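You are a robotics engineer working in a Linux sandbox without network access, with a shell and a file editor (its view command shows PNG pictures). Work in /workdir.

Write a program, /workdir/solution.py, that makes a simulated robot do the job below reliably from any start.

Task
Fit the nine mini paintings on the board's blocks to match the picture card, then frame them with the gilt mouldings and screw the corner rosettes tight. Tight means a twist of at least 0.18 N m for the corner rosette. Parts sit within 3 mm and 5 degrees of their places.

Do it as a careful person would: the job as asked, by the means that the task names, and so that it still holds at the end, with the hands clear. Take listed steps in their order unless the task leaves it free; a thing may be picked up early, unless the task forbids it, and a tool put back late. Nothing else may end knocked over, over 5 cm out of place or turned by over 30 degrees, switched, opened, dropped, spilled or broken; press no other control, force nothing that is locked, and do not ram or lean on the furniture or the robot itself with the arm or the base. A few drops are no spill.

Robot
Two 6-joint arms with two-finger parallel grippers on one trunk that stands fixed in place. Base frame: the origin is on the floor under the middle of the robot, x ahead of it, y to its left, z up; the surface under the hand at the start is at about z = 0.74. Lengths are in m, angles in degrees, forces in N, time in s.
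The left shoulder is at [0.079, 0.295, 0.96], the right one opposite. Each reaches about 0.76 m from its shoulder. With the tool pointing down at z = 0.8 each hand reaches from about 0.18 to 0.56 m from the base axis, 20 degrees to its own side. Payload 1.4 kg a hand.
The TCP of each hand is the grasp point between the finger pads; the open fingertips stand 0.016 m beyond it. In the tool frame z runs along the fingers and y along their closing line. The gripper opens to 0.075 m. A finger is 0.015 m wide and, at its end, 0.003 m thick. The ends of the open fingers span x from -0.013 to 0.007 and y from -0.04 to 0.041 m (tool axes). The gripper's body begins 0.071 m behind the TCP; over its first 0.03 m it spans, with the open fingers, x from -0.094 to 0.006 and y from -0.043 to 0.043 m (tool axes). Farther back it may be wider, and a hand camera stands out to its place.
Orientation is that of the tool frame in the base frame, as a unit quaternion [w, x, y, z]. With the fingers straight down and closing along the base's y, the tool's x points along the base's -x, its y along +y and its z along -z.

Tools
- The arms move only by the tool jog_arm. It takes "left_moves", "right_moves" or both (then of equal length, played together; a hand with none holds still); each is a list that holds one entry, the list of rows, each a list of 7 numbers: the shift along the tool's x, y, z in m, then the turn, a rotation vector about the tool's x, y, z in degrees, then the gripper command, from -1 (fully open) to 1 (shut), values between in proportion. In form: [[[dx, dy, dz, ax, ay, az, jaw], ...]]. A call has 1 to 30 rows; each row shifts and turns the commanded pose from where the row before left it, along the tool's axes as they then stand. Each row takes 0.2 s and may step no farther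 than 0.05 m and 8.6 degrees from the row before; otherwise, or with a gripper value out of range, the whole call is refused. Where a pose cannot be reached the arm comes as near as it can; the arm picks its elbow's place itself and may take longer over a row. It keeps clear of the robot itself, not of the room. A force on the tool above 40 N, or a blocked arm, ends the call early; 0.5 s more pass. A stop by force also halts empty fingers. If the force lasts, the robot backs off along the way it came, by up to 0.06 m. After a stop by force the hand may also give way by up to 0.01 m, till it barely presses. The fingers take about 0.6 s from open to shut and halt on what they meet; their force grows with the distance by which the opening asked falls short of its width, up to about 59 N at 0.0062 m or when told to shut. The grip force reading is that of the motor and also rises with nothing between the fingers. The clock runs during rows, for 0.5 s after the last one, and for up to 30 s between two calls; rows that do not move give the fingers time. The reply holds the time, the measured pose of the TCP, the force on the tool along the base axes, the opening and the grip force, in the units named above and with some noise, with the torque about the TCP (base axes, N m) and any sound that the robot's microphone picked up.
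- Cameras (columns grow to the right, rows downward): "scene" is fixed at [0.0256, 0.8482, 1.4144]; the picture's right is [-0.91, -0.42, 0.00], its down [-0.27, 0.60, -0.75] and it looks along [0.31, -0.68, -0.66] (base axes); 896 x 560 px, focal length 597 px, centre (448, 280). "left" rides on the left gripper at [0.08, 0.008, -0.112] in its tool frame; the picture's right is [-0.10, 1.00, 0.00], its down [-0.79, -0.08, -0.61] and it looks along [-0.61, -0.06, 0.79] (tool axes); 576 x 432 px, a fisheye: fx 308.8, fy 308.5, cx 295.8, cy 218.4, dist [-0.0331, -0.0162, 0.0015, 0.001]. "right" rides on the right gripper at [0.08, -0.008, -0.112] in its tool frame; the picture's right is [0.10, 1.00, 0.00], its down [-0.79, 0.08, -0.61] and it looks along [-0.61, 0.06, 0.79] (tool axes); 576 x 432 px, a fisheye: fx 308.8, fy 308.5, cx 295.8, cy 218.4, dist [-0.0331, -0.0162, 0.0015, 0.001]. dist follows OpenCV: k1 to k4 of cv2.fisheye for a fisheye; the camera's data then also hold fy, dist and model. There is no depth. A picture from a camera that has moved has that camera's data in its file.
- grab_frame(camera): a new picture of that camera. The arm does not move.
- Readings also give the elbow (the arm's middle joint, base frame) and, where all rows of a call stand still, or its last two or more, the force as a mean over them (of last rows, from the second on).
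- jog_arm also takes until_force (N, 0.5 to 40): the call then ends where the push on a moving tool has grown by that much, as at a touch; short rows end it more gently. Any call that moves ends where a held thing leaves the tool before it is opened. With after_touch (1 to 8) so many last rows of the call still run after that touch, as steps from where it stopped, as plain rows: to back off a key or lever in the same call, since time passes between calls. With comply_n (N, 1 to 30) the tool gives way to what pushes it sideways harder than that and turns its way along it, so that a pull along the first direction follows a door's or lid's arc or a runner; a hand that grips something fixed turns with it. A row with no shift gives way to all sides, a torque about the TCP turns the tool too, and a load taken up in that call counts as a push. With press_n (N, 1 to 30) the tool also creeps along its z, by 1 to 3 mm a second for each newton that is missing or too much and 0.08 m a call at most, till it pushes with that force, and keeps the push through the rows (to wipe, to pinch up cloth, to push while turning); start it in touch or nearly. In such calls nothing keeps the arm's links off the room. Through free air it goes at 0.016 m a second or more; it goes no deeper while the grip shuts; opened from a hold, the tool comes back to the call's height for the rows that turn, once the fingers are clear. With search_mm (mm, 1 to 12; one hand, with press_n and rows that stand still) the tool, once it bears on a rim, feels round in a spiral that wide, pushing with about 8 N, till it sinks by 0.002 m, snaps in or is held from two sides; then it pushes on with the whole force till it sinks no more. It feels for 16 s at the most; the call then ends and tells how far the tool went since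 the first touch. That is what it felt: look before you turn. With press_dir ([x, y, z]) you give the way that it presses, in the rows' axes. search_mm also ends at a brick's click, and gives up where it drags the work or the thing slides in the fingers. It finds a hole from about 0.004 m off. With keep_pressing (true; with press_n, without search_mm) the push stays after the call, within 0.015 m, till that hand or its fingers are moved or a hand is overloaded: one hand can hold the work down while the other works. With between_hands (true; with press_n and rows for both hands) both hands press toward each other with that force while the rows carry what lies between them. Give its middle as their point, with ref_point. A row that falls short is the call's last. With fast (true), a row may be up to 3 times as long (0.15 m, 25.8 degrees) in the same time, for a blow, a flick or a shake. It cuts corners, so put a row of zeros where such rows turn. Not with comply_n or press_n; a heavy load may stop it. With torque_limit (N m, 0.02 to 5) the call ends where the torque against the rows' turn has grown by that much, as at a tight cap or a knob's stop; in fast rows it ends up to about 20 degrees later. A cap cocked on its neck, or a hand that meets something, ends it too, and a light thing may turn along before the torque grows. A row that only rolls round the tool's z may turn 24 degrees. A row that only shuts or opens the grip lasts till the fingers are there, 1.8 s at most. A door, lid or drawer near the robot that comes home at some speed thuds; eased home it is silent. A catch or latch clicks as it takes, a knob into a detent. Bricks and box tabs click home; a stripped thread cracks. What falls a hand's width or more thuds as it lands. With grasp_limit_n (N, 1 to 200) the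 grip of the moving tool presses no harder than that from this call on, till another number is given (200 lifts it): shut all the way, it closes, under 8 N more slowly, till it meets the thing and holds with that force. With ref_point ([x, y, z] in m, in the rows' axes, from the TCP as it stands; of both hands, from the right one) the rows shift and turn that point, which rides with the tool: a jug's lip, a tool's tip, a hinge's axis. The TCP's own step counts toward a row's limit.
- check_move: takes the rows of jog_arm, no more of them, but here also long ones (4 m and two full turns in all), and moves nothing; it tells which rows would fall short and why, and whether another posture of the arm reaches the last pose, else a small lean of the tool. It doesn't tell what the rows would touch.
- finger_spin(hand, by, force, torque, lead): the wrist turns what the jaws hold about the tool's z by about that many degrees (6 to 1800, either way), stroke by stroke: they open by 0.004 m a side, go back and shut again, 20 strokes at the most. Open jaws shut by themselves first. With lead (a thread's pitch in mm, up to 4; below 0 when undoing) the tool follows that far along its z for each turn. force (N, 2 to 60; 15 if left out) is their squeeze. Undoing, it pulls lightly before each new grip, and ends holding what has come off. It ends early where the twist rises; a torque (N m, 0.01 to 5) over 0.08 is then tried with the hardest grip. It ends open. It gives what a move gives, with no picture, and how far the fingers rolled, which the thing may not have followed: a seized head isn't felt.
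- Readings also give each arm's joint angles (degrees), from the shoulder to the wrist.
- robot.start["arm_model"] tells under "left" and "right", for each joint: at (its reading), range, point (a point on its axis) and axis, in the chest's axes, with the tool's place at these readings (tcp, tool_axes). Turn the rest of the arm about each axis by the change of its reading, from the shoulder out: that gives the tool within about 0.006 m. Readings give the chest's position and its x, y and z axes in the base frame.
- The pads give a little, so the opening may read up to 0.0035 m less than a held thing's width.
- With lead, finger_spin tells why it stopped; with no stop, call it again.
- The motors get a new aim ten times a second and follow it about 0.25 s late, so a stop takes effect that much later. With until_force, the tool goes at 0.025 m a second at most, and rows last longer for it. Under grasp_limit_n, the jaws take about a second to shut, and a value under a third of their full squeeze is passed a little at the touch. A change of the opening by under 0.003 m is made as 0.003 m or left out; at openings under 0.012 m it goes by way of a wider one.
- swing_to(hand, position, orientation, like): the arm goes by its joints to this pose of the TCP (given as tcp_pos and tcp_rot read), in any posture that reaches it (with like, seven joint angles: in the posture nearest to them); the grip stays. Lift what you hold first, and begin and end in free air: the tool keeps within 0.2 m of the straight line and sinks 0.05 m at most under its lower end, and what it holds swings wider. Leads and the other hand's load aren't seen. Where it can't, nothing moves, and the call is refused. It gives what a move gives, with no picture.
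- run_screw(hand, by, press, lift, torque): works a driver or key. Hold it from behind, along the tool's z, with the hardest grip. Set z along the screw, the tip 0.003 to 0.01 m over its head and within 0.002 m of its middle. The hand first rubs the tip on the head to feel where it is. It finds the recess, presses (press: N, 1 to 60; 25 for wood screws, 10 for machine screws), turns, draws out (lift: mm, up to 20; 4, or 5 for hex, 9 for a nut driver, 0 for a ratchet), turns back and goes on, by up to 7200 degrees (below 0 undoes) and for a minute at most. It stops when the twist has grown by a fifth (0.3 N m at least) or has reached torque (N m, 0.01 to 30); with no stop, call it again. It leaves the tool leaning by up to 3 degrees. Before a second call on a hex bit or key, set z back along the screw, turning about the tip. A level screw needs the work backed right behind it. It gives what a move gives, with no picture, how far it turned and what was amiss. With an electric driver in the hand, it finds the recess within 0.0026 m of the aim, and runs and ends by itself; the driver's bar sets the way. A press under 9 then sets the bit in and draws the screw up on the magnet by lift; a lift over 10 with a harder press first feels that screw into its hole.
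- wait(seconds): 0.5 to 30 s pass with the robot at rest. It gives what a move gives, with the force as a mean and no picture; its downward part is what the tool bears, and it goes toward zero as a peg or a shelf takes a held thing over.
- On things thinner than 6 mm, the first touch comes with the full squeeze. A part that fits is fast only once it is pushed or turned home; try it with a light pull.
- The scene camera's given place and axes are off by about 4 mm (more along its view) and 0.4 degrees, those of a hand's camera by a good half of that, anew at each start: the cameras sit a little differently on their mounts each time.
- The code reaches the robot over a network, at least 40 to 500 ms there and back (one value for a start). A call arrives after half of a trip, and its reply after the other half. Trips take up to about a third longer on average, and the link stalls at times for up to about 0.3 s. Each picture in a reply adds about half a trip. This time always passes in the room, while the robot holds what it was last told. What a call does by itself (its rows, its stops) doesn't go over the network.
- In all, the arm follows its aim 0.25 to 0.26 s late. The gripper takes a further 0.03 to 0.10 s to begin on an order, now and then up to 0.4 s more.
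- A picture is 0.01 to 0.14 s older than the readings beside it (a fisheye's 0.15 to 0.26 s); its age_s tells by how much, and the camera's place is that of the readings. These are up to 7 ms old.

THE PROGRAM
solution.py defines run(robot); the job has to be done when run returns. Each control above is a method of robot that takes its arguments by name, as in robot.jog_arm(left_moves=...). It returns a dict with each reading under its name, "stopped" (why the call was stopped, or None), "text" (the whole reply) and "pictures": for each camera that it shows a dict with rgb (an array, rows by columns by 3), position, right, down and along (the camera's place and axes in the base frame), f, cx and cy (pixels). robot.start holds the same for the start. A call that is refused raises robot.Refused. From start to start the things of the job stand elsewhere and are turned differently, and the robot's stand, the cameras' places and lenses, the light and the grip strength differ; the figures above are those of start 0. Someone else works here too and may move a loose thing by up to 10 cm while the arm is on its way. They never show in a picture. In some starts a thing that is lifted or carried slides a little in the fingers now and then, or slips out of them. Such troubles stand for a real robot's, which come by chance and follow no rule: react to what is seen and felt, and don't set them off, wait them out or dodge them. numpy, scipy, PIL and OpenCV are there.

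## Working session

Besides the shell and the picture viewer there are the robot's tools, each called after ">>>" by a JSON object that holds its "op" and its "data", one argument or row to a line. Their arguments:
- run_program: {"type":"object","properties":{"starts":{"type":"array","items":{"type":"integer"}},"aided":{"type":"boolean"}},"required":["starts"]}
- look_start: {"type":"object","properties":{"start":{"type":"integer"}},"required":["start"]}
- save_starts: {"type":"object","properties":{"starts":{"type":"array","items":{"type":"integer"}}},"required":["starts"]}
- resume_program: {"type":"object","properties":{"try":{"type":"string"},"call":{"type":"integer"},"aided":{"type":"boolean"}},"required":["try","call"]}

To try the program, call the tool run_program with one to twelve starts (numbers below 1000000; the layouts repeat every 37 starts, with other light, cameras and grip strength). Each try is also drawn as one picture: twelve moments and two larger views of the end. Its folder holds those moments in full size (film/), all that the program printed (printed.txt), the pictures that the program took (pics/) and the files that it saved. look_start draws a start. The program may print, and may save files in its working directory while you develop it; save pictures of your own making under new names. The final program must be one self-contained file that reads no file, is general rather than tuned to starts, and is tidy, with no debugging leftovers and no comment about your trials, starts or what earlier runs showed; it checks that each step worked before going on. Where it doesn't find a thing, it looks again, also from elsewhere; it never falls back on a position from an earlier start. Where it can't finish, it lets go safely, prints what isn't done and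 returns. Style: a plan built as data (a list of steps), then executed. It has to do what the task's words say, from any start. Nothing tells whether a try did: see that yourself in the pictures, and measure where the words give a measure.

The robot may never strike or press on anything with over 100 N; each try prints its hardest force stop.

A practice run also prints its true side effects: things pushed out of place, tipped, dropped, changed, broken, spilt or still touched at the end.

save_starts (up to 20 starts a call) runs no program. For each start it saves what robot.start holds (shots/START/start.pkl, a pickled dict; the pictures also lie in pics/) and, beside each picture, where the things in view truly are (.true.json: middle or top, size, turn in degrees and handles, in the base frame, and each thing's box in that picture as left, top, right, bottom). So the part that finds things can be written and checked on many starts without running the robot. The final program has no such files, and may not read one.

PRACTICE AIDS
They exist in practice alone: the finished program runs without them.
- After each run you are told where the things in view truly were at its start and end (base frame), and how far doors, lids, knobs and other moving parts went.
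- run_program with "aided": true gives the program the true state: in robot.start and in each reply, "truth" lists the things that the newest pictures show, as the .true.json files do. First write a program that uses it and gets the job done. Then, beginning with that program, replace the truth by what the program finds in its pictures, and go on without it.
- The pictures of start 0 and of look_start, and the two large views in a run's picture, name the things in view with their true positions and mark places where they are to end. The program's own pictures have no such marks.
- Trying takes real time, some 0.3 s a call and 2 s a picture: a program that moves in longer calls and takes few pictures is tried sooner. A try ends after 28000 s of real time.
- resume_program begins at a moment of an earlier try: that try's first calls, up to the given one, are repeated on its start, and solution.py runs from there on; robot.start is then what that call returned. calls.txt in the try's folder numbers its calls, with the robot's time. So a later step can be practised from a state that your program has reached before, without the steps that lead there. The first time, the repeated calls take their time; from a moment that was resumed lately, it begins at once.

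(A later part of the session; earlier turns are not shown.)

```bash
cd /workdir && cat src/e_calibration.py src/f_scene.py src/g_room.py
```

```text
# ---------------------------------------------------------------------------------- calibration

def find_fingertips(views):
    """Where the open hand lies in its camera's frame, from the brightest pixels of several pictures."""
    view = View(views[0].arm, dict(views[0].lens, rgb=np.max([view.lens["rgb"] for view in views], 0)))
    found = fit(view, FINGERTIPS, view.hand @ FINGERTIP_PLANE, (2.5 * MM, 1.2 * MM, 0.1 * DEG, 0.1 * DEG), 1 + 0 * view.clear)
    return place_of(inv(view.camera) @ found.pose @ inv(FINGERTIP_PLANE)) if found.support > 0.55 else None


def sight_bare_board(view, guess):
    """The fit of the empty board near a guess, or None."""
    found = fit(view, BOARD, guess, (5 * MM, 12 * MM, 3 * DEG, 3 * DEG))
    found = fit(view, BOARD, found.pose, (2 * MM, 8 * MM, 3 * DEG, 2 * DEG))
    return found if found.count > 150 and found.support > 0.7 else None


def search_bare_board(views):
    """The board's rough place on which most views agree, and those views with their fits."""
    pattern, sightings = Pattern(BOARD, 3 * MM, 4), []
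    for view in views:
        match = search(view, [pattern], shift(0.45, 0, TABLE + MAT_TOP), (0.27, 0.3), np.arange(-45, 45, 5) * DEG)[0]
        found = sight_bare_board(view, match[2] @ shift(z=-MAT_TOP))
        if found:
            sightings.append((view, found))
    if not sightings:
        raise Setback("the board is not in sight")
    places = np.array([place_of(found.pose) for _, found in sightings])
    agree = norm(places[:, None] - places, axis=2) < 0.05
    best = (agree @ [found.count for _, found in sightings] + 1e-3 * np.array([found.count for _, found in sightings])).argmax()
    board = upright(*places[best, :2], TABLE, wrap(yaw_of(sightings[best][1].pose), QUARTER))
    for _, found in sightings:
        found.pose = found.pose @ turn(Z, QUARTER * np.round((yaw_of(board) - yaw_of(found.pose)) / QUARTER))
    return board, [sighting for sighting, agrees in zip(sightings, agree[best]) if agrees]


def calibrate(arm, sightings, board, leeway=0.1):
    """Fits an arm's calibration to sightings of the board, which may lie elsewhere by some leeway.
    Returns the board's pose and how many of the sightings it bears out."""
    joints = np.array([view.joints for view, _ in sightings])
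    seen = np.array([inv(view.camera) @ found.pose for view, found in sightings])
    scatter = np.diag([0.7 * MM] * 3 + [0.15 * DEG] * 3) ** 2
    weights = inv(np.linalg.cholesky([found.covariance + scatter for _, found in sightings]))

    def pose_of(values):
        return board @ upright(values[0], values[1], 0, values[2])

    def misses(values):
        arm.calibration = values[3:] * CALIBRATION_SPREAD
        return step_of(inv(arm.hand_at(joints) @ arm.mount() @ seen) @ pose_of(values))

    def errors(values):
        return np.concatenate([(weights @ misses(values)[..., None]).ravel(), values[:3] / leeway, values[3:],
                               [] if arm.fingertips is None else apply(arm.mount(), arm.fingertips) / (0.1 * MM)])

    start = np.r_[0, 0, 0, arm.calibration / CALIBRATION_SPREAD]
    values = least_squares(errors, start, loss="soft_l1", f_scale=2, x_scale="jac", ftol=1e-4, max_nfev=40).x
    return pose_of(values), int((norm(misses(values)[:, :3], axis=1) < 5 * MM).sum())


def recalibrate(arm, views, board, leeway=0.1):
    """Sights the board in all views where the present calibration expects it, and calibrates anew."""
    sightings = [(view, sight_bare_board(view, board)) for view in views]
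    sightings = [(view, found) for view, found in sightings if found]
    return calibrate(arm, sightings, board, leeway) if sightings else (board, 0)
# ---------------------------------------------------------------------------------------- scene

GRAIN = 2 * MM
GRID_X, GRID_Y = np.meshgrid(np.arange(550) * GRAIN, np.arange(-450, 451) * GRAIN)


@dataclass(eq=False)
class Part:
    """A part, its pose while it lies at a known spot, and where it was last known to be.
    Once it is fitted, its place is the pose in the board's frame where it belongs."""
    kind: Kind
    shape: list
    pose: np.ndarray = None
    last_known: np.ndarray = None
    place: np.ndarray = None
    tight: bool = False

    @property
    def hull(self):
        return apply(self.pose, self.shape[0].hull)

    @property
    def looks(self):
        return LAID_MOULDING if self.kind is MOULDING and self.place is not None else self.shape

    @cached_property
    def pattern(self):
        return Pattern(self.shape, 2 * MM if self.kind is ROSETTE else 2.5 * MM, 3)

    def lose(self, near=None):
        self.last_known, self.pose, self.place = self.pose if near is None else near, None, None


def cells_of(points):
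    """The columns and rows of the scene's maps at which points lie."""
    cells = np.round(points[..., :2] / GRAIN).astype(np.int32) + np.int32([0, len(GRID_X) // 2])
    return np.clip(cells, 0, np.int32(GRID_X.shape[::-1]) - 1)


def at(chart, points):
    cells = cells_of(points)
    return chart[cells[..., 1], cells[..., 0]]


def blank():
    return np.zeros(GRID_X.shape, np.float32)


def paint(chart, points, value):
    return cv2.fillConvexPoly(chart, cv2.convexHull(cells_of(points)), float(value))


def widened(chart, by):
    size = 2 * round(by / GRAIN) + 1
    return cv2.dilate(chart, cv2.getStructuringElement(cv2.MORPH_ELLIPSE, (size, size)))


def search_card(view):
    """The rough pose of the framed picture on the card."""
    pattern = Pattern(CARD, 4 * MM, 3)
    planes = [upright(x, 0, TABLE, yaw * DEG - QUARTER) @ CARD_STAND for x in np.arange(0.5, 0.9, 0.025) for yaw in (-9, 0, 9)]
    return max((search(view, [pattern], plane, (0.45, 0.02), [0])[0] for plane in planes), key=lambda match: match[0])[2]


def sight_card(view, guess):
    """The pose of the framed picture on the card near a guess, or None."""
    found = fit(view, CARD, guess, (6 * MM, 12 * MM, 4 * DEG, 2 * DEG))
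    found = fit(view, CARD, found.pose, (3 * MM, 8 * MM, 2 * DEG, 1 * DEG))
    return found.pose if found.count > 200 and found.support > 0.8 else None


def read_artworks(views, card):
    """The card's nine artworks, each from the nearest view that shows it whole."""
    sightings, arts = [(view, sight_card(view, card)) for view in views], []
    for row, column in CELLS:
        tiles = [(view, pose @ shift(-column * TILE_PITCH, row * TILE_PITCH)) for view, pose in sightings if pose is not None]
        tiles.sort(key=lambda tile: norm(place_of(tile[0].camera) - place_of(tile[1])))
        faces = [view.flatten(tile, TILE_HALF, TILE_HALF / 20) for view, tile in tiles]
        arts += [rgb for rgb, usable in faces if usable.mean() > 0.98][:1]
    return arts


def shows_gem(view, pose):
    """Whether a rosette's red middle is seen."""
    gem, rim = (sample(view.rgb, view.pixels(apply(pose, np.c_[disc(radius, 12), [height] * 12]))[None])[0] + 8
                for radius, height in ((2.5 * MM, 0.012), (0.011, 0.0095)))
    return np.median(gem[:, 0] / gem[:, 1]) > 1.4 * np.median(rim[:, 0] / rim[:, 1])


class Scene:
    """What is known of the table: where the card, the board and the parts are."""

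    def __init__(self):
        self.board = None
        self.paintings, self.parts = [], []
        self.off_table = blank()
        self.card_relief = np.float32(np.clip((GRID_X - 0.54) * np.tan(60 * DEG), 0, 0.29))  # until the card is found

    def loose(self, kind=None):
        return [part for part in self.parts if part.place is None and kind in (None, part.kind)]

    def strays(self):
        """The loose parts that lie on the board."""
        return [part for part in self.loose() if part.pose is not None and self.over_board(part.pose)]

    def fitted(self):
        return [part for part in self.parts if part.place is not None]

    def part_at(self, place):
        return next((part for part in self.parts if part.place is place), None)

    def set_card(self, card):
        foot = levelled(card @ shift(0, -0.154))
        across, behind, _ = np.moveaxis(apply(inv(foot), np.dstack([GRID_X, GRID_Y, 0 * GRID_X])), -1, 0)
        self.card_relief = np.float32(np.clip((behind + 0.008) * np.tan(60 * DEG), 0, 0.29) * (abs(across - 0.06) < 0.23))

    def set_board(self, board):
        """Takes in a new pose of the board; what lies on it has gone along."""
        for part in self.parts:
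            if part.pose is not None and self.over_board(part.pose):
                part.pose = board @ inv(self.board) @ part.pose
        self.board = board

    def over_board(self, pose):
        return bool(BOARD[0].covers(place_of(inv(self.board) @ pose)[:2], 5 * MM))

    def set_table(self, views):
        """Finds the table's top: the patch around the board that has the colour next to the board."""
        blueness, count = blank(), blank()
        for view in views:
            pixels = view.pixels(np.dstack([GRID_X, GRID_Y, TABLE + 0 * GRID_X]))
            eye = place_of(view.camera)
            weight = sample(view.clear, pixels) * (np.hypot(GRID_X - eye[0], GRID_Y - eye[1]) < 0.6)
            blueness += weight * (np.log(sample(view.rgb, pixels) + 8) @ np.float32([-1, 0, 1]))
            count += weight
        blueness /= count + 1e-6
        board = paint(blank(), apply(self.board, BOARD[0].hull), 1)
        usual = np.median(blueness[(widened(board, 0.06) > widened(board, 0.02)) & (count > 0)])
        blue = cv2.morphologyEx(np.uint8((blueness > usual - 0.18) & (count > 0)), cv2.MORPH_OPEN, np.ones((9, 9)))
        _, patches = cv2.connectedComponents(blue | np.uint8(widened(board, 0.03)))
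        top = np.argwhere((patches == at(patches, place_of(self.board))) & (blue > 0))[:, ::-1]
        self.off_table = cv2.fillConvexPoly(blank() + 1, cv2.convexHull(top.astype(np.int32)), 0)

    def relief(self, without=None):
        """A map of how high things stand over the table."""
        bodies = [] if self.board is None else [apply(self.board, prism.hull) for prism in BOARD + STUDS]
        bodies += [part.hull for part in self.parts if part is not without and part.pose is not None]
        heights = blank()
        for points in sorted(bodies, key=lambda points: points[:, 2].max()):
            paint(heights, points, points[:, 2].max() - TABLE)
        return np.maximum(heights, self.card_relief)

    def unhidden(self, view, without=None):
        """The usable pixels of a view, less those that the other loose parts and the hand's load cover."""
        hulls = [part.hull for part in self.loose() if part is not without and part.pose is not None]
        if view.arm.held not in (None, without):
            hulls.append(apply(view.hand @ view.arm.load, view.arm.held.shape[0].hull))
        return view.without(hulls)

    def board_shape(self, without=None):
        """The board with the parts that are fitted to it."""
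        return BOARD + [prism.moved(levelled(inv(self.board) @ part.pose))
                        for part in self.fitted() if part is not without for prism in part.looks]

    def sight_board(self, view, spread=3 * MM, guess=None):
        """Measures the board anew in a view. Returns whether that worked."""
        clear, shape, guess = self.unhidden(view), self.board_shape(), self.board if guess is None else guess
        guess = upright(*place_of(guess)[:2], TABLE, yaw_of(guess))
        found = fit(view, shape, guess, (spread, 2 * MM, 0.4 * DEG, spread * 5), clear)
        found = fit(view, shape, found.pose, (1.5 * MM, 2 * MM, 0.4 * DEG, 0.5 * DEG), clear)
        good = found.count >= 60 and found.support > 0.6
        if good:
            self.set_board(found.pose)
        return good

    def search_board(self, view):
        """Searches a view for the board around its last place. Returns whether it was found."""
        pattern = Pattern(self.board_shape(), 3 * MM, 4)
        score, _, pose = search(view, [pattern], self.board @ shift(z=BLOCK_TOP), (0.14, 0.14), np.arange(-40, 41, 4) * DEG)[0]
        return score > 0.25 and self.sight_board(view, 5 * MM, pose @ shift(z=-BLOCK_TOP))

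    def sight(self, view, part, guess, spread=5 * MM, height=1.5 * MM, lean=0.3 * DEG):
        """Measures a part near a guess. Returns its fit if the picture bears it out, else None."""
        clear = self.unhidden(view, part)
        twist = 1e-4 if part.kind is ROSETTE else spread / norm(part.shape[0].outline[0])
        rough = fit(view, part.looks, guess, (spread, height, lean, twist), clear).pose
        found = max((fit(view, part.looks, rough @ shift(along), (1.5 * MM, height, lean, min(twist, 1 * DEG)), clear)
                     for along in ((0, -6 * MM, 6 * MM) if part.looks is MOULDING_SHAPE else (0,))), key=lambda found: found.count)
        if found.count < 30 or found.support < 0.65 or part.kind is ROSETTE and not shows_gem(view, found.pose):
            return None
        return found

    def sits(self, view, part):
        """Whether a view shows a fitted part in its place. If not, it counts as loose again."""
        place = self.board @ part.place
        found = self.sight(view, part, place, 2 * MM, 2 * MM, 1.5 * DEG)
        if found:
            part.pose = found.pose
            aside, above, angle = miss(part.pose, place)
            if aside < 2.2 * MM and above < 2.5 * MM and angle < (1 if part.kind is MOULDING else 3) * DEG:
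                return True
        part.lose()
        return False

    def identify(self, view, part, guess, height, lean):
        """Like sight, but it also makes sure which painting it is, and which way round a part lies."""
        turns = {PAINTING: range(0, 90, 15), MOULDING: (0, 180), ROSETTE: (0,)}[part.kind]
        fits = [self.sight(view, part, guess @ turn(Z, angle * DEG), 4 * MM, height, lean) for angle in turns]
        found = max(filter(None, fits), key=lambda found: found.count, default=None)
        if found and part.kind is PAINTING:
            scores = likeness(view, found.pose, [painting.shape[0].colour for painting in self.paintings])
            index, quarters = np.unravel_index(scores.argmax(), scores.shape)
            found.pose = found.pose @ turn(Z, quarters * QUARTER)
            return found if self.paintings[index] is part and scores.max() > 0.6 else None
        if found and part.kind is MOULDING:
            ends = apply(found.pose, [(x, y, 0.006) for x in (-0.115, 0.115) for y in (-0.008, 0.008)])
            return found if view.shows(ends).reshape(2, 2).all(1).any() else None
        return found

    def search_parts(self, views, parts, anyhow=False):
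        """Searches views for parts that lie flat on the table, or anyhow on top of something."""
        level, height, lean = (TABLE + 0.015, 8 * MM, 8 * DEG) if anyhow else (TABLE, 1.5 * MM, 0.3 * DEG)
        for kind, least in product((PAINTING, MOULDING, ROSETTE), (0.55, 0.3)):
            for view in views:
                wanted = [part for part in parts if part.kind is kind and part.pose is None]
                models = wanted if kind is PAINTING else wanted[:1]
                middle = place_of(view.camera) - 0.5 * (view.camera[2, 3] - TABLE) * view.hand[:3, 2] / view.hand[2, 2]
                matches = search(view, [model.pattern for model in models], shift(*middle[:2], level + 0.01), (0.26, 0.26),
                                 np.multiply(kind.yaws, DEG), 1 if kind is PAINTING else 6, self.unhidden(view)) if models else []
                for score, index, pose in matches:
                    part = wanted[index] if kind is PAINTING else next((part for part in wanted if part.pose is None), None)
                    if part and score > least and not self.taken(pose, kind) and (anyhow or not self.over_board(pose)):
                        found = self.identify(view, part, pose @ shift(z=-0.01), height, lean)
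                        if found and not self.taken(found.pose, kind):
                            part.pose = found.pose
                            self.refine(views, part, height, lean)

    def review(self, view):
        """Measures the board and the loose parts that should be in plain sight, and searches for those that are gone."""
        if view.shows(place_of(self.board)[None]).all() and view.steepness(self.board) > 0.5:
            self.sight_board(view, 6 * MM)
        for part in self.loose():
            if part.pose is not None and view.shows(part.hull).all() and view.steepness(part.pose) > 0.5:
                found = self.sight(view, part, part.pose, 4 * MM, 2 * MM, 1 * DEG)
                if found:
                    part.pose = found.pose
                else:
                    part.lose()
        for anyhow in (False, True):
            self.search_parts([view], self.loose(), anyhow)

    def refine(self, views, part, height, lean):
        """Measures a part again in the view that shows it best."""
        def worth(view):
            return view.shows(part.hull).mean() ** 3 * view.steepness(part.pose) / norm(place_of(view.camera) - place_of(part.pose))
        found = self.identify(max(views, key=worth), part, part.pose, height, lean)
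        if found:
            part.pose = found.pose

    def taken(self, pose, kind):
        """Whether the card, another loose part or a fitted part of this kind is at this spot."""
        return at(self.card_relief, place_of(pose)) > 0.02 or any(
            part.shape[0].covers(place_of(inv(part.pose) @ pose)[:2], 4 * MM)
            for part in self.parts if part.pose is not None and (part.place is None or part.kind is kind))
# --------------------------------------------------------------------------- grasps and ways

HOVER, CLOSE, WIDE, FINGER_END = 0.045, 4 * MM, 12 * MM, 0.025
HEADINGS = turn(Z, np.arange(0, 360, 15) * DEG)
STROKE = 180 * DEG


@dataclass
class Hop:
    """One carry of a part: by which arm and grasp, from where to where, and whether that is its goal."""
    effort: float
    part: Part
    arm: Arm
    grasp: np.ndarray
    source: np.ndarray
    target: np.ndarray
    final: bool


def raised(pose, height):
    return shift(z=max(0, height - pose[2, 3])) @ pose


class Room:
    """The free space over the table, as if one part were not there."""

    def __init__(self, scene, arms, without=None):
        self.scene, self.arms = scene, arms
        relief = scene.relief(without)
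        self.charts = {margin: widened(relief, margin) for margin in (0, CLOSE, WIDE)}

    def meets(self, points, margin):
        """Whether each set of points comes within a margin of something on the table."""
        heights = at(self.charts[margin], points)
        return ((heights > 0) & (TABLE + heights + margin > points[..., 2])).any(-1)

    def hand_efforts(self, arm, hands, cloud, spare=2 * MM):
        """How awkward hand poses are: infinitely, where they are blocked or lack that much reach to spare."""
        efforts = np.full(hands.shape[:-2], np.inf)
        usable = arm.reaches(hands, spare) & arm.reaches(shift(z=HOVER) @ hands, spare - 4 * MM)
        hands = hands[usable]
        points = apply(hands, cloud)
        strain = np.interp(arm.solve(hands)[1], (0, 0.012, 0.02, 0.03), (3, 1.6, 0.5, 0)) + 0.4 * ~arm.reaches(hands, 15 * MM)
        blocked = self.meets(points[:, cloud[:, 2] > FINGER_END], 0) | arm.meets_body(hands, cloud)
        efforts[usable] = np.where(blocked, np.inf, 4 * self.meets(points, 0) + 1.5 * self.meets(points, CLOSE) + strain)
        return efforts

    def efforts(self, kind, poses, fingers=True, spare=2 * MM):
        """The effort of each grasp, by each arm, on a part at each pose; the fingers' ends may be left out."""
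        cloud = hand_cloud(kind.width + 4 * MM)
        cloud = cloud if fingers else cloud[cloud[:, 2] > FINGER_END]
        efforts = np.stack([self.hand_efforts(arm, poses[:, None] @ kind.grasps, cloud, spare) for arm in self.arms], 1)
        return efforts + ((kind.grips[2] - 10) / 50) ** 2

    def fitting(self, kind, pose, spare=8 * MM):
        """The poses in which a part fits a place, and the efforts of putting it there."""
        _, offset, tilt = kind.grips
        poses = pose @ (HEADINGS if kind is ROSETTE else turn(Z, np.zeros(1)))
        efforts = self.efforts(kind, poses, False, spare) + ((tilt - 10) / 25) ** 2
        if kind is ROSETTE:
            efforts = np.mean([np.roll(efforts, step, 0) for step in range(round(STROKE / DEG / 15) + 1)], 0)
        suitable = (offset == kind.offsets[0]) & (abs(tilt) <= kind.most_tilt)
        return poses, np.where(suitable, efforts, np.inf)

    def spots(self, part, near, random, keep_clear=0):
        """Free spots on the table where a part can be laid down, and the efforts of doing so."""
        x, y, yaw = random.uniform((0.2, -0.6, 0), (0.65, 0.6, 2 * np.pi), (4000, 3)).T
        poses = upright(x, y, TABLE, yaw)
        taken = self.charts[WIDE] + widened(self.scene.off_table + keep_clear, WIDE) + (GRID_X < 0.19)
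        poses = poses[~at(taken, apply(poses, part.shape[0].hull)).any(-1)][:500]
        return poses, self.efforts(part.kind, poses) + norm(place_of(poses) - place_of(near), axis=1)[:, None, None]

    def next_hop(self, part, goals, spots, noise):
        """The first carry on the easiest way to a goal, which may lead over spots and both arms."""
        sources = levelled(part.pose) @ (HEADINGS if part.kind is ROSETTE else turn(Z, np.zeros(1)))
        taking = self.efforts(part.kind, sources)
        taking += noise(taking.shape)
        targets, laying = (np.concatenate(pair) for pair in zip(goals, spots))
        final = np.arange(len(targets)) < len(goals[0])
        onward = laying + np.where(final, 0, np.inf)[:, None, None]
        for _ in range(3):
            to_go = np.where(final, 0, 1.5 + (laying + onward.min(0)).min((1, 2)))
            onward = laying + to_go[:, None, None]
        totals = taking.min(0) + onward.min(0)
        arm, grasp = np.unravel_index(totals.argmin(), totals.shape)
        target = onward[:, arm, grasp].argmin()
        return Hop(totals.min(), part, self.arms[arm], part.kind.grasps[grasp], sources[taking[:, arm, grasp].argmin()],
                   targets[target], final[target])

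    def way(self, arm, goal):
        """Joint angles along a free way to a hand pose."""
        cloud = hand_cloud(max(arm.gap, arm.opening))
        if arm.held:
            cloud = np.vstack([cloud, apply(arm.load, arm.held.shape[0].hull)])
        ways = [[goal]]
        for height in min(arm.hand[2, 3], goal[2, 3]) + np.array([0.03, 0.07, 0.12, 0.2, 0.28]):
            ways += [[raised(arm.hand, height), *hub, raised(goal, height), goal]
                     for hub in ([], [stance(0.38, 0.25 * arm.side, height, 0, 10)])]
        troubles = []
        for waypoints in ways:
            joints = arm.route(waypoints, stride=0.02)
            hands = arm.hand_at(joints)
            points = apply(hands, cloud)
            cramped = ((joints < JOINT_LOW) | (joints > JOINT_HIGH)).any(1) | (joints[:, 2] < 28 * DEG)
            troubles.append((self.meets(points, WIDE) + 3 * cramped + 10 * (self.meets(points, 0) | arm.meets_body(hands, cloud))).sum())
            if not troubles[-1]:
                break
        path = np.vstack([arm.joints, arm.route(ways[np.argmin(troubles)])])
        return np.vstack([path[1:-1], path[-2] + np.outer((0.5, 0.8, 0.94, 1), path[-1] - path[-2])])

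    def outlooks(self, arm, target, count):
        """Hand poses that show a place from postures as different as can be."""
        heading, tilt, height = np.array(list(product(range(-180, 180, 15), (-10, 5, 20, 35), (0.09, 0.14, 0.22)))).T
        hands = stance(*place_of(target)[:2], TABLE, heading, tilt) @ shift(0.02, 0, height)
        cloud = hand_cloud(FULLY_OPEN)
        hands = hands[arm.reaches(hands, 0.01) & ~self.meets(apply(hands, cloud), WIDE) & ~arm.meets_body(hands, cloud)]
        if not len(hands):
            return hands
        postures = arm.solve(hands)[0] * (1, 1, 0.6, 1, 2, 0.5)
        chosen = [postures[:, 5].argmax()]
        while len(chosen) < count:
            chosen.append(norm(postures[:, None] - postures[chosen], axis=2).min(1).argmax())
        return hands[sorted(chosen, key=lambda index: postures[index, 5])]

    def framing_effort(self, board, spare):
        """The effort of fitting the frame with the board at this pose, with some reach to spare."""
        return sum(self.fitting(kind, board @ place, spare)[1].min()
                   for kind, places in ((ROSETTE, ROSETTE_PLACES), (MOULDING, MOULDING_PLACES)) for place in places)

    def working_pose(self):
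        """The pose of the board in front of the robot at which the hands can best work on it."""
        boards = upright(*np.array(list(product(np.arange(0.35, 0.425, 0.01), (-0.02, 0, 0.02)))).T, TABLE, 0)
        efforts = [sum(self.framing_effort(shift(x) @ board, 0.02) for x in (-8 * MM, 8 * MM)) for board in boards]
        efforts += 3 * at(self.scene.off_table, apply(boards, BOARD[0].hull * 0.85)).mean(1)
        if np.isinf(efforts.min()):
            raise Setback("no place for the board is within reach")
        return boards[efforts.argmin()]
```

```bash
cd /workdir && cat src/h_job.py src/i_plan.py
```

```text
# ------------------------------------------------------------------------------------------ job

# Hand poses of the left arm (x, y, z, heading, tilt); the right arm mirrors them.
SURVEY = [(0.42, 0.50, 0.98, 90, 0), (0.44, 0.32, 0.98, 90, 0), (0.42, 0.40, 0.98, 0, 25), (0.30, 0.40, 0.98, 0, 0),
          (0.44, 0.28, 0.98, -90, 0), (0.40, 0.10, 0.98, 0, 20), (0.36, 0.10, 1.0, 0, 45), (0.48, 0.12, 0.98, 0, 45)]
PARKED = (0.2, 0.47, 0.98, 45, 0)


def mirrored(arm, x, y, z, heading, tilt):
    return stance(x, y * arm.side, z, heading * arm.side, tilt)


class Job:
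    """The robot's skills for this job."""

    def __init__(self, robot):
        self.robot, self.scene = robot, Scene()
        self.arms = [Arm(robot, "left"), Arm(robot, "right")]
        self.random, self.doubt = np.random.default_rng(0), 0.0

    def room(self, without=None):
        return Room(self.scene, self.arms, without)

    # ---- moving and looking

    def park(self, arm):
        if norm(place_of(arm.hand) - place_of(mirrored(arm, *PARKED))) > 0.04:
            arm.follow(self.room().way(arm, mirrored(arm, *PARKED)))

    def travel(self, arm, goal):
        self.park(self.arms[arm is self.arms[0]])
        arm.follow(self.room().way(arm, goal), rest=2)

    def look(self, arm):
        if arm.joints[2] < STEADY_ELBOW + 20 * DEG:
            arm.pause(1)
        picture = self.robot.grab_frame(camera=arm.name)["pictures"][arm.name]
        arm.read_camera(picture)
        return View(arm, picture)

    def look_from(self, arm, hand):
        self.travel(arm, hand)
        return self.look(arm)

    def nearest_arm(self, pose):
        return self.arms[int(pose[1, 3] < 0)]

    def get_to_know(self, arm):
        """Looks over an arm's side of the table and calibrates the arm. Returns its views and the board's pose."""
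        arm.opening = FULLY_OPEN
        views = [self.look_from(arm, mirrored(arm, *pose)) for pose in SURVEY]
        arm.fingertips = find_fingertips(views)
        board, sightings = search_bare_board(views)
        board, _ = calibrate(arm, sightings, board)
        board_views = [self.look_from(arm, hand) for hand in self.room().outlooks(arm, board, 7)]
        for _ in range(2):
            board, agreeing = recalibrate(arm, views + board_views, board)
        if agreeing < 7:
            raise Setback(f"the views of the {arm.name} hand do not agree")
        return views, board

    def survey(self):
        """Calibrates the arms, reads the card and finds the parts."""
        scene = self.scene
        views, boards = zip(*(self.get_to_know(arm) for arm in self.arms))
        scene.board = boards[1]
        if miss(*boards)[0] < 0.025:
            scene.board = boards[0] @ motion(step_of(inv(boards[0]) @ boards[1]) / 2)
            for arm, board in zip(self.arms, boards):
                arm.frame = scene.board @ inv(board) @ arm.frame
        self.read_card([view for some in views for view in some[-2:]][::-1])
        views = views[0] + views[1]
        scene.set_table(views)
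        scene.parts = scene.paintings + [Part(kind, shape) for kind, shape in [(MOULDING, MOULDING_SHAPE), (ROSETTE, ROSETTE_SHAPE)] * 4]
        scene.search_parts(views, scene.parts)

    def read_card(self, views):
        card = next((card for card in (sight_card(view, search_card(view)) for view in views) if card is not None), None)
        if card is None:
            raise Setback("the card is not in sight")
        self.scene.set_card(card)
        arm = self.nearest_arm(card)
        for aside in (0, 0.07, -0.07):
            if len(read_artworks(views, card)) < len(CELLS):
                views.append(self.look_from(arm, stance(min(card[0, 3] - 0.2, 0.5), card[1, 3] + aside, 1.03, 0, 45)))
        arts = read_artworks(views, card)
        if len(arts) < len(CELLS):
            raise Setback("the card's picture is not seen whole")
        self.scene.paintings = [Part(PAINTING, painting_shape(art)) for art in arts]

    def find(self, part):
        """Looks for a part around where it was last, and then all over the table."""
        tour = [(arm, mirrored(arm, *pose)) for arm in self.arms[::1 if part.kind is PAINTING else -1] for pose in SURVEY]
        for near in (self.scene.board, part.last_known):
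            if near is not None:
                arm = self.nearest_arm(near)
                tour = [(arm, hand) for hand in self.room().outlooks(arm, near, 3)] + tour
        for arm, hand in tour:
            arm.opening = FULLY_OPEN
            self.scene.review(self.look_from(arm, hand))
            if part.pose is not None:
                return
        raise Setback(f"a {part.kind.name} is not to be found")

    def see_board(self, view, within=np.inf):
        """Measures the board in a view; it has to lie within some distance of where it was."""
        before = self.scene.board
        if not (self.scene.sight_board(view) or self.scene.search_board(view)):
            raise Setback("the board is not where it was")
        if miss(self.scene.board, before)[0] > within:
            raise Setback("the board has been moved")

    # ---- carrying

    def lower(self, arm, hand, within):
        """Lowers the hand gently to a pose. Returns whether it came near enough in height."""
        for extra in (0, 3 * MM):
            arm.go(shift(z=-extra) @ hand, stride=5 * MM, rest=2, free=False)
            if miss(arm.hand, hand)[1] < within:
                return True
        return False

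    def grasp(self, arm, hand, width, locate):
        """Goes down into a grasp and shuts the hand; on the way, locate(view) tells the grasp's pose anew."""
        arm.opening = width + 0.014
        hand = locate(self.look_from(arm, shift(z=HOVER) @ hand))
        arm.go(shift(z=0.02) @ hand, stride=0.015)
        arm.settle(shift(z=0.02) @ hand, 1.5 * MM, 3)
        hand = locate(self.look(arm))
        arm.settle(shift(z=0.02) @ hand, 1.5 * MM, 3)
        if not self.lower(arm, hand, 4 * MM):
            raise Setback("the fingers met something")
        arm.settle(hand, 1.2 * MM, 3)
        arm.grip(0)
        if abs(arm.gap - width + 1 * MM) > 2.5 * MM:
            raise Setback("the fingers did not close on the part")

    def see_part(self, view, part):
        """Measures a loose part anew, and searches the view for it if it has been moved."""
        guess = part.pose
        flat = guess[2, 3] < TABLE + 6 * MM and lean_of(guess) < 3 * DEG
        found = self.scene.sight(view, part, levelled(guess) if flat else guess, 7 * MM, 3 * MM, (1 if flat else 3) * DEG)
        if found:
            part.pose = levelled(found.pose) if flat else found.pose
        else:
            part.lose()
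            self.scene.review(view)
        if part.pose is not None and part.kind is ROSETTE:
            part.pose = part.pose @ turn(Z, yaw_of(guess) - yaw_of(part.pose))
        if part.pose is None or miss(part.pose, guess)[0] > 0.02 or miss(part.pose, guess)[2] > 12 * DEG:
            raise Setback(f"the {part.kind.name} is not where it was")

    def take(self, hop):
        arm, part, width = hop.arm, hop.part, hop.part.kind.width

        def locate(view):
            self.see_part(view, part)
            hand, room = part.pose @ hop.grasp, self.room(part)
            if not arm.reaches(hand, -3 * MM):
                raise Setback(f"the {part.kind.name} lies out of this grasp's reach")
            arm.opening = width + next((play for play in (0.014, 0.009)
                                        if not room.meets(apply(hand, hand_cloud(width + play + 2 * MM)), 0)), 0.006)
            return hand

        part.pose = part.pose @ turn(Z, yaw_of(hop.source) - yaw_of(part.pose))
        self.grasp(arm, hop.source @ hop.grasp, width, locate)
        arm.held, arm.load = part, inv(arm.hand) @ part.pose
        part.lose()
        arm.go(shift(z=HOVER) @ arm.hand, stride=0.015, rest=2)
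        self.see_load(self.look(arm))

    def see_load(self, view):
        """Measures how the part sits in the hand. Returns whether the picture shows that."""
        arm, part = view.arm, view.arm.held
        if arm.gap < part.kind.width - 5 * MM:
            raise Setback(f"the {part.kind.name} has slipped from the fingers")
        found = fit_held(view, part.shape, arm.load, 1.5 * MM, 1 * DEG if part.kind is MOULDING else 3 * DEG)
        if found.support < 0.85:
            moved = fit_held(view, part.shape, arm.load, 6 * MM, 12 * DEG)
            moved = fit_held(view, part.shape, inv(view.hand) @ moved.pose, 1.5 * MM, 3 * DEG)
            found = moved if moved.support > max(0.85, found.support + 0.1) else found
        seen = found.support > (0.8 if part.kind is MOULDING else 0.65)
        if seen:
            arm.load = inv(view.hand) @ found.pose
        return seen

    def let_go(self, arm, aside=np.eye(4)):
        """Opens the fingers a little and lifts the hand off the part, with some shift aside."""
        part = arm.held
        part.pose, arm.held = arm.hand @ arm.load, None
        arm.go(arm.hand, free=False)
        arm.grip(part.kind.width + 7 * MM)
        arm.go(aside @ shift(z=0.015) @ arm.hand, stride=5 * MM, rest=0, free=False)
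        arm.go(shift(z=HOVER - 0.01) @ arm.hand, stride=0.015, rest=2)

    def lay_down(self, arm, spot):
        self.see_load(self.look_from(arm, shift(z=HOVER) @ spot @ inv(arm.load)))
        hand = spot @ inv(arm.load)
        arm.go(shift(z=0.015) @ hand, stride=0.015)
        if not self.lower(arm, shift(z=-2 * MM) @ hand, 7 * MM):
            raise Setback("the spot on the table is not free")
        self.let_go(arm)

    def fetch(self, parts, goals_in):
        """Takes the part that is easiest to bring to a goal, changing grasp or hand on the table if need be.
        Returns the last hop, with the part in hand."""
        for _ in range(5):
            if all(part.pose is None for part in parts):
                self.find(parts[0])
            hops = []
            for part in parts:
                if part.pose is not None:
                    room = self.room(part)
                    hops.append(room.next_hop(part, goals_in(room), room.spots(part, part.pose, self.random),
                                              lambda shape: self.doubt * self.random.random(shape)))
            hop = min(hops, key=lambda hop: hop.effort)
            if np.isinf(hop.effort):
                raise Setback(f"no grasp leads the {hop.part.kind.name} to its place")
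            self.take(hop)
            if hop.final:
                return hop
            self.lay_down(hop.arm, hop.target)
        raise Setback("the part does not get nearer to its place")

    def withdraw(self, arm):
        """Lifts a hand into free air, or, where the robot's body is in the way, up and away from that."""
        try:
            arm.go(raised(arm.hand, TABLE + 0.07), stride=0.015, free=False)
        except Setback:
            arm.go(shift(0.05, 0, 0.04) @ arm.hand, stride=0.1, free=False)
        arm.reset_aim()

    def recover(self):
        """Brings the hands into free air and empties them."""
        for arm in self.arms:
            arm.pause(0.5)
            if arm.held and arm.gap < arm.held.kind.width - 5 * MM:
                arm.held.lose(arm.hand @ arm.load)
                arm.held = None
            if not arm.held and arm.opening < arm.gap - 2 * MM:
                arm.grip(arm.gap + 6 * MM)
            self.withdraw(arm)
            if arm.held:
                self.see_load(self.look(arm))
                spots, _ = self.room().spots(arm.held, arm.hand, self.random)
                hands = spots @ inv(arm.load)
                efforts = self.room().hand_efforts(arm, hands, hand_cloud(arm.gap + 6 * MM))
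                efforts += norm(arm.solve(hands)[0] - arm.joints, axis=1) / 2
                if np.isinf(efforts.min()):
                    raise Setback(f"there is no spot for the {arm.held.kind.name}")
                self.lay_down(arm, spots[efforts.argmin()])

    def find_lost(self):
        self.find(next(part for part in self.scene.loose() if part.pose is None))

    def put_aside(self, part, keep_clear=0):
        near = part.pose
        hop = self.fetch([part], lambda room: room.spots(part, near, self.random, keep_clear))
        self.lay_down(hop.arm, hop.target)

    def clear_board(self):
        self.put_aside(self.scene.strays()[0])

    # ---- the board

    def board_suits(self):
        return np.isfinite(self.room().framing_effort(self.scene.board, 0.01 if self.scene.fitted() else 0.022))

    def pull_board(self):
        """Slides the board within reach, after clearing its way."""
        scene = self.scene
        goal = self.room().working_pose()
        path = widened(paint(blank(), apply(np.array([scene.board, goal]), BOARD[0].hull).reshape(-1, 3), 1), 8 * MM)
        for part in scene.loose():
            if part.pose is not None and at(path, part.hull).any():
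                self.put_aside(part, widened(path, 0.015))
        self.slide_board(goal)

    def slide_board(self, goal):
        """Slides the board by its middle, with the fingers closing along the way if they can."""
        scene = self.scene
        handle = MIDDLE_PAINTING if scene.part_at(PAINTING_PLACES[4]) else MIDDLE_BLOCK
        efforts = self.room().efforts(handle, scene.board[None], fingers=False)[0]
        efforts += abs((scene.board @ handle.grasps)[:, :3, X] @ unit(place_of(goal) - place_of(scene.board)))
        efforts += np.where([arm.reaches(goal @ handle.grasps, 5 * MM) & ~arm.meets_body(goal @ handle.grasps, hand_cloud(handle.width))
                             for arm in self.arms], self.doubt * self.random.random(efforts.shape), np.inf)
        if np.isinf(efforts.min()):
            raise Setback("the board is out of reach")
        index, grasp = np.unravel_index(efforts.argmin(), efforts.shape)
        arm, grasp = self.arms[index], handle.grasps[grasp]

        def locate(view):
            self.see_board(view, 0.02)
            return levelled(scene.board) @ grasp

        self.grasp(arm, scene.board @ grasp, handle.width, locate)
        grasp, goal = inv(scene.board) @ arm.hand, shift(z=scene.board[2, 3] - TABLE) @ goal
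        try:
            arm.go(shift(z=-5 * MM) @ arm.hand, shift(z=-5 * MM) @ goal @ grasp, stride=8 * MM, rest=2, free=False)
            arm.go(shift(z=-3 * MM) @ goal @ inv(arm.hand @ inv(grasp)) @ goal @ grasp, stride=8 * MM, rest=2, free=False)
            arm.go(arm.hand, free=False)
        finally:
            scene.set_board(levelled(arm.hand @ inv(grasp)))
        arm.grip(handle.width + 8 * MM)
        arm.go(shift(z=HOVER + 0.02) @ arm.hand, stride=0.01, rest=2)
        self.see_board(self.look(arm))
        if miss(scene.board, goal)[0] > 0.012:
            raise Setback("the board did not come along")

    # ---- fitting

    def bring(self, parts, place):
        """Brings one of these parts over its place. Returns the arm and the place, turned as the part will be."""
        hop = self.fetch(parts, lambda room: room.fitting(parts[0].kind, self.scene.board @ place))
        place = place @ turn(Z, np.round(yaw_of(inv(self.scene.board @ place) @ hop.target) / (15 * DEG)) * 15 * DEG)
        self.travel(hop.arm, raised(self.scene.board @ place, TABLE + 0.055) @ inv(hop.arm.load))
        self.see_work(hop.arm)
        return hop.arm, place

    def see_work(self, arm):
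        """Measures the held part and the board in one picture. Returns the part's pose in the board's frame."""
        view, load = self.look(arm), arm.load
        self.see_load(view)
        self.see_board(view, 0.03)
        if lean_of(inv(load) @ arm.load) > 10 * DEG:
            raise Setback(f"the {arm.held.kind.name} has swung in the fingers")
        return inv(self.scene.board) @ view.hand @ arm.load

    def hand_for(self, arm, pose):
        """The hand's pose that puts the held part at a pose in the board's frame."""
        return self.scene.board @ pose @ inv(arm.load)

    def align(self, arm, pose, within):
        """Holds the part at a pose over the board, going by sight."""
        for _ in range(3):
            arm.go(self.hand_for(arm, pose), stride=0.01)
            arm.settle(self.hand_for(arm, pose), within, 3)
            aside, above, angle = miss(self.see_work(arm), pose)
            if aside < 1.5 * within and abs(above) < 2.5 * MM and angle < 1.5 * DEG:
                return

    def steer(self, arm, pose, arrived, tries, firm=(1, 1, 0)):
        """Slides the held part toward a pose by sight. The aim leads it ever more against friction where it is
        firm (1), gives way where it is soft (-1), and hunts about if that does not do. Returns whether it has arrived."""
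        lead, firm, seen = np.zeros(3), np.array(firm), inv(self.scene.board) @ arm.hand @ arm.load
        for count in range(tries):
            error = place_of(inv(pose) @ seen)
            lead = np.clip(np.where(firm < 0, error, lead - firm * error * (count > 0)), -7 * MM, 7 * MM)
            hunt = self.random.normal(0, 1.2 * MM, 3) * abs(firm) * (count > 2)
            arm.go(self.hand_for(arm, pose @ shift(*lead + hunt)), stride=4 * MM, rest=2, free=False)
            seen = self.see_work(arm)
            if arrived(seen):
                return True
        return False

    def leave_fitted(self, arm, place, aside=np.eye(4)):
        """Lets go of a part and makes sure that it sits in its place."""
        part = arm.held
        self.let_go(arm, aside)
        view = self.look(arm)
        self.see_board(view)
        part.place = place
        if not self.scene.sits(view, part):
            raise Setback(f"the {part.kind.name} does not sit in its place")

    def fit_painting(self, index):
        place = PAINTING_PLACES[index]
        arm, _ = self.bring([self.scene.paintings[index]], place)
        for _ in range(3):
            self.align(arm, shift(z=0.012) @ place, 0.8 * MM)
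            if self.steer(arm, place, lambda seen: miss(seen, place)[1] < 3 * MM, 6):
                return self.leave_fitted(arm, place)
        raise Setback("the painting does not go onto its block")

    def lay_moulding(self, place):
        """Lowers a moulding beside its studs and slides it in: its mitres guide it."""
        def is_in(seen):
            return (inv(place) @ seen)[1, 3] < 0.8 * MM

        arm, _ = self.bring(self.scene.loose(MOULDING), place)
        beside = place @ shift(0, 0.011)
        self.align(arm, shift(z=0.032) @ beside, 1.5 * MM)
        self.align(arm, shift(z=5 * MM) @ beside, 1 * MM)
        for height, firm in ((2 * MM, (-1, 1, 0.5)), (-3 * MM, (-1, 1, 0))):
            if not self.steer(arm, place @ shift(0, -1 * MM, height), is_in, 8, firm):
                raise Setback("the moulding does not go between its studs")
        self.leave_fitted(arm, place, shift(*(self.scene.board @ place)[:3, Y] * -1.5 * MM))

    def start_rosette(self, place):
        """Sets a rosette on a stud and turns it until a light pull shows that its thread has caught."""
        arm, top = self.bring(self.scene.loose(ROSETTE), place)
        for _ in range(4):
            self.align(arm, shift(z=4 * MM) @ top, 0.6 * MM)
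            if self.steer(arm, shift(z=-5.5 * MM) @ top, lambda seen: miss(seen, top)[1] < -1.5 * MM, 6):
                turned = [top @ turn(Z, -angle) for angle in np.linspace(0, STROKE, 23)]
                arm.go(*(self.hand_for(arm, shift(z=-6 * MM) @ pose) for pose in turned), rest=2, free=False)
                self.see_work(arm)
                arm.go(self.hand_for(arm, shift(z=2 * MM) @ turned[-1]), stride=2 * MM, rest=2, free=False)
                if miss(self.see_work(arm), place)[1] < -0.8 * MM:
                    part = arm.held
                    arm.go(self.hand_for(arm, shift(z=-3 * MM) @ turned[-1]), free=False)
                    self.let_go(arm)
                    part.place = place
                    return
            arm.go(shift(z=6 * MM) @ arm.hand)
        raise Setback("the rosette's thread does not catch")
# ----------------------------------------------------------------------------------------- plan

MOST_TRIES = 8


@dataclass(eq=False)
class Step:
    """A step of the plan. Steps of one stage may be taken in any order."""
    stage: int
    name: str
    action: object
    is_done: object
    tries: int = 0


def make_plan(job):
    scene = job.scene
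    plan = [Step(0, "read the card and find the parts", job.survey, lambda: scene.parts),
            Step(1, "find lost parts", job.find_lost, lambda: all(part.pose is not None for part in scene.parts)),
            Step(2, "clear the board", job.clear_board, lambda: not scene.strays()),
            Step(3, "bring the board within reach", job.pull_board, job.board_suits)]
    plan += [Step(4, f"fit painting {index + 1}", partial(job.fit_painting, index), partial(scene.part_at, place))
             for index, place in enumerate(PAINTING_PLACES)]
    plan += [Step(5, f"lay moulding {index + 1}", partial(job.lay_moulding, place), partial(scene.part_at, place))
             for index, place in enumerate(MOULDING_PLACES)]
    plan += [Step(6, f"start rosette {index + 1}", partial(job.start_rosette, place), partial(scene.part_at, place))
             for index, place in enumerate(ROSETTE_PLACES)]
    return plan


def next_step(plan):
    """The least tried of the earliest stage's steps that are still to do, or None."""
    for _, steps in groupby(plan, key=lambda step: step.stage):
        waiting = [step for step in steps if not step.is_done()]
        if waiting:
            return min(waiting, key=lambda step: step.tries)
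    return None


def attempt(job, name, action):
    """Returns whether an action went through."""
    try:
        action()
        return True
    except (Setback, job.robot.Refused) as setback:
        print(f"{name}: {setback}")
        return False


def execute(job, plan):
    while (step := next_step(plan)) and step.tries < MOST_TRIES:
        job.doubt, step.tries = 0.5 * step.tries, step.tries + 1
        if not attempt(job, step.name, step.action) and not any(attempt(job, "recover", job.recover) for _ in range(5)):
            break


def run(robot):
    job = Job(robot)
    plan = make_plan(job)
    execute(job, plan)
    for arm in job.arms:
        attempt(job, "clear the hands", partial(job.park, arm))
    undone = [step.name for step in plan if not (job.scene.parts and step.is_done())]
    print("Not done: " + "; ".join(undone) if undone else "Done.")
```

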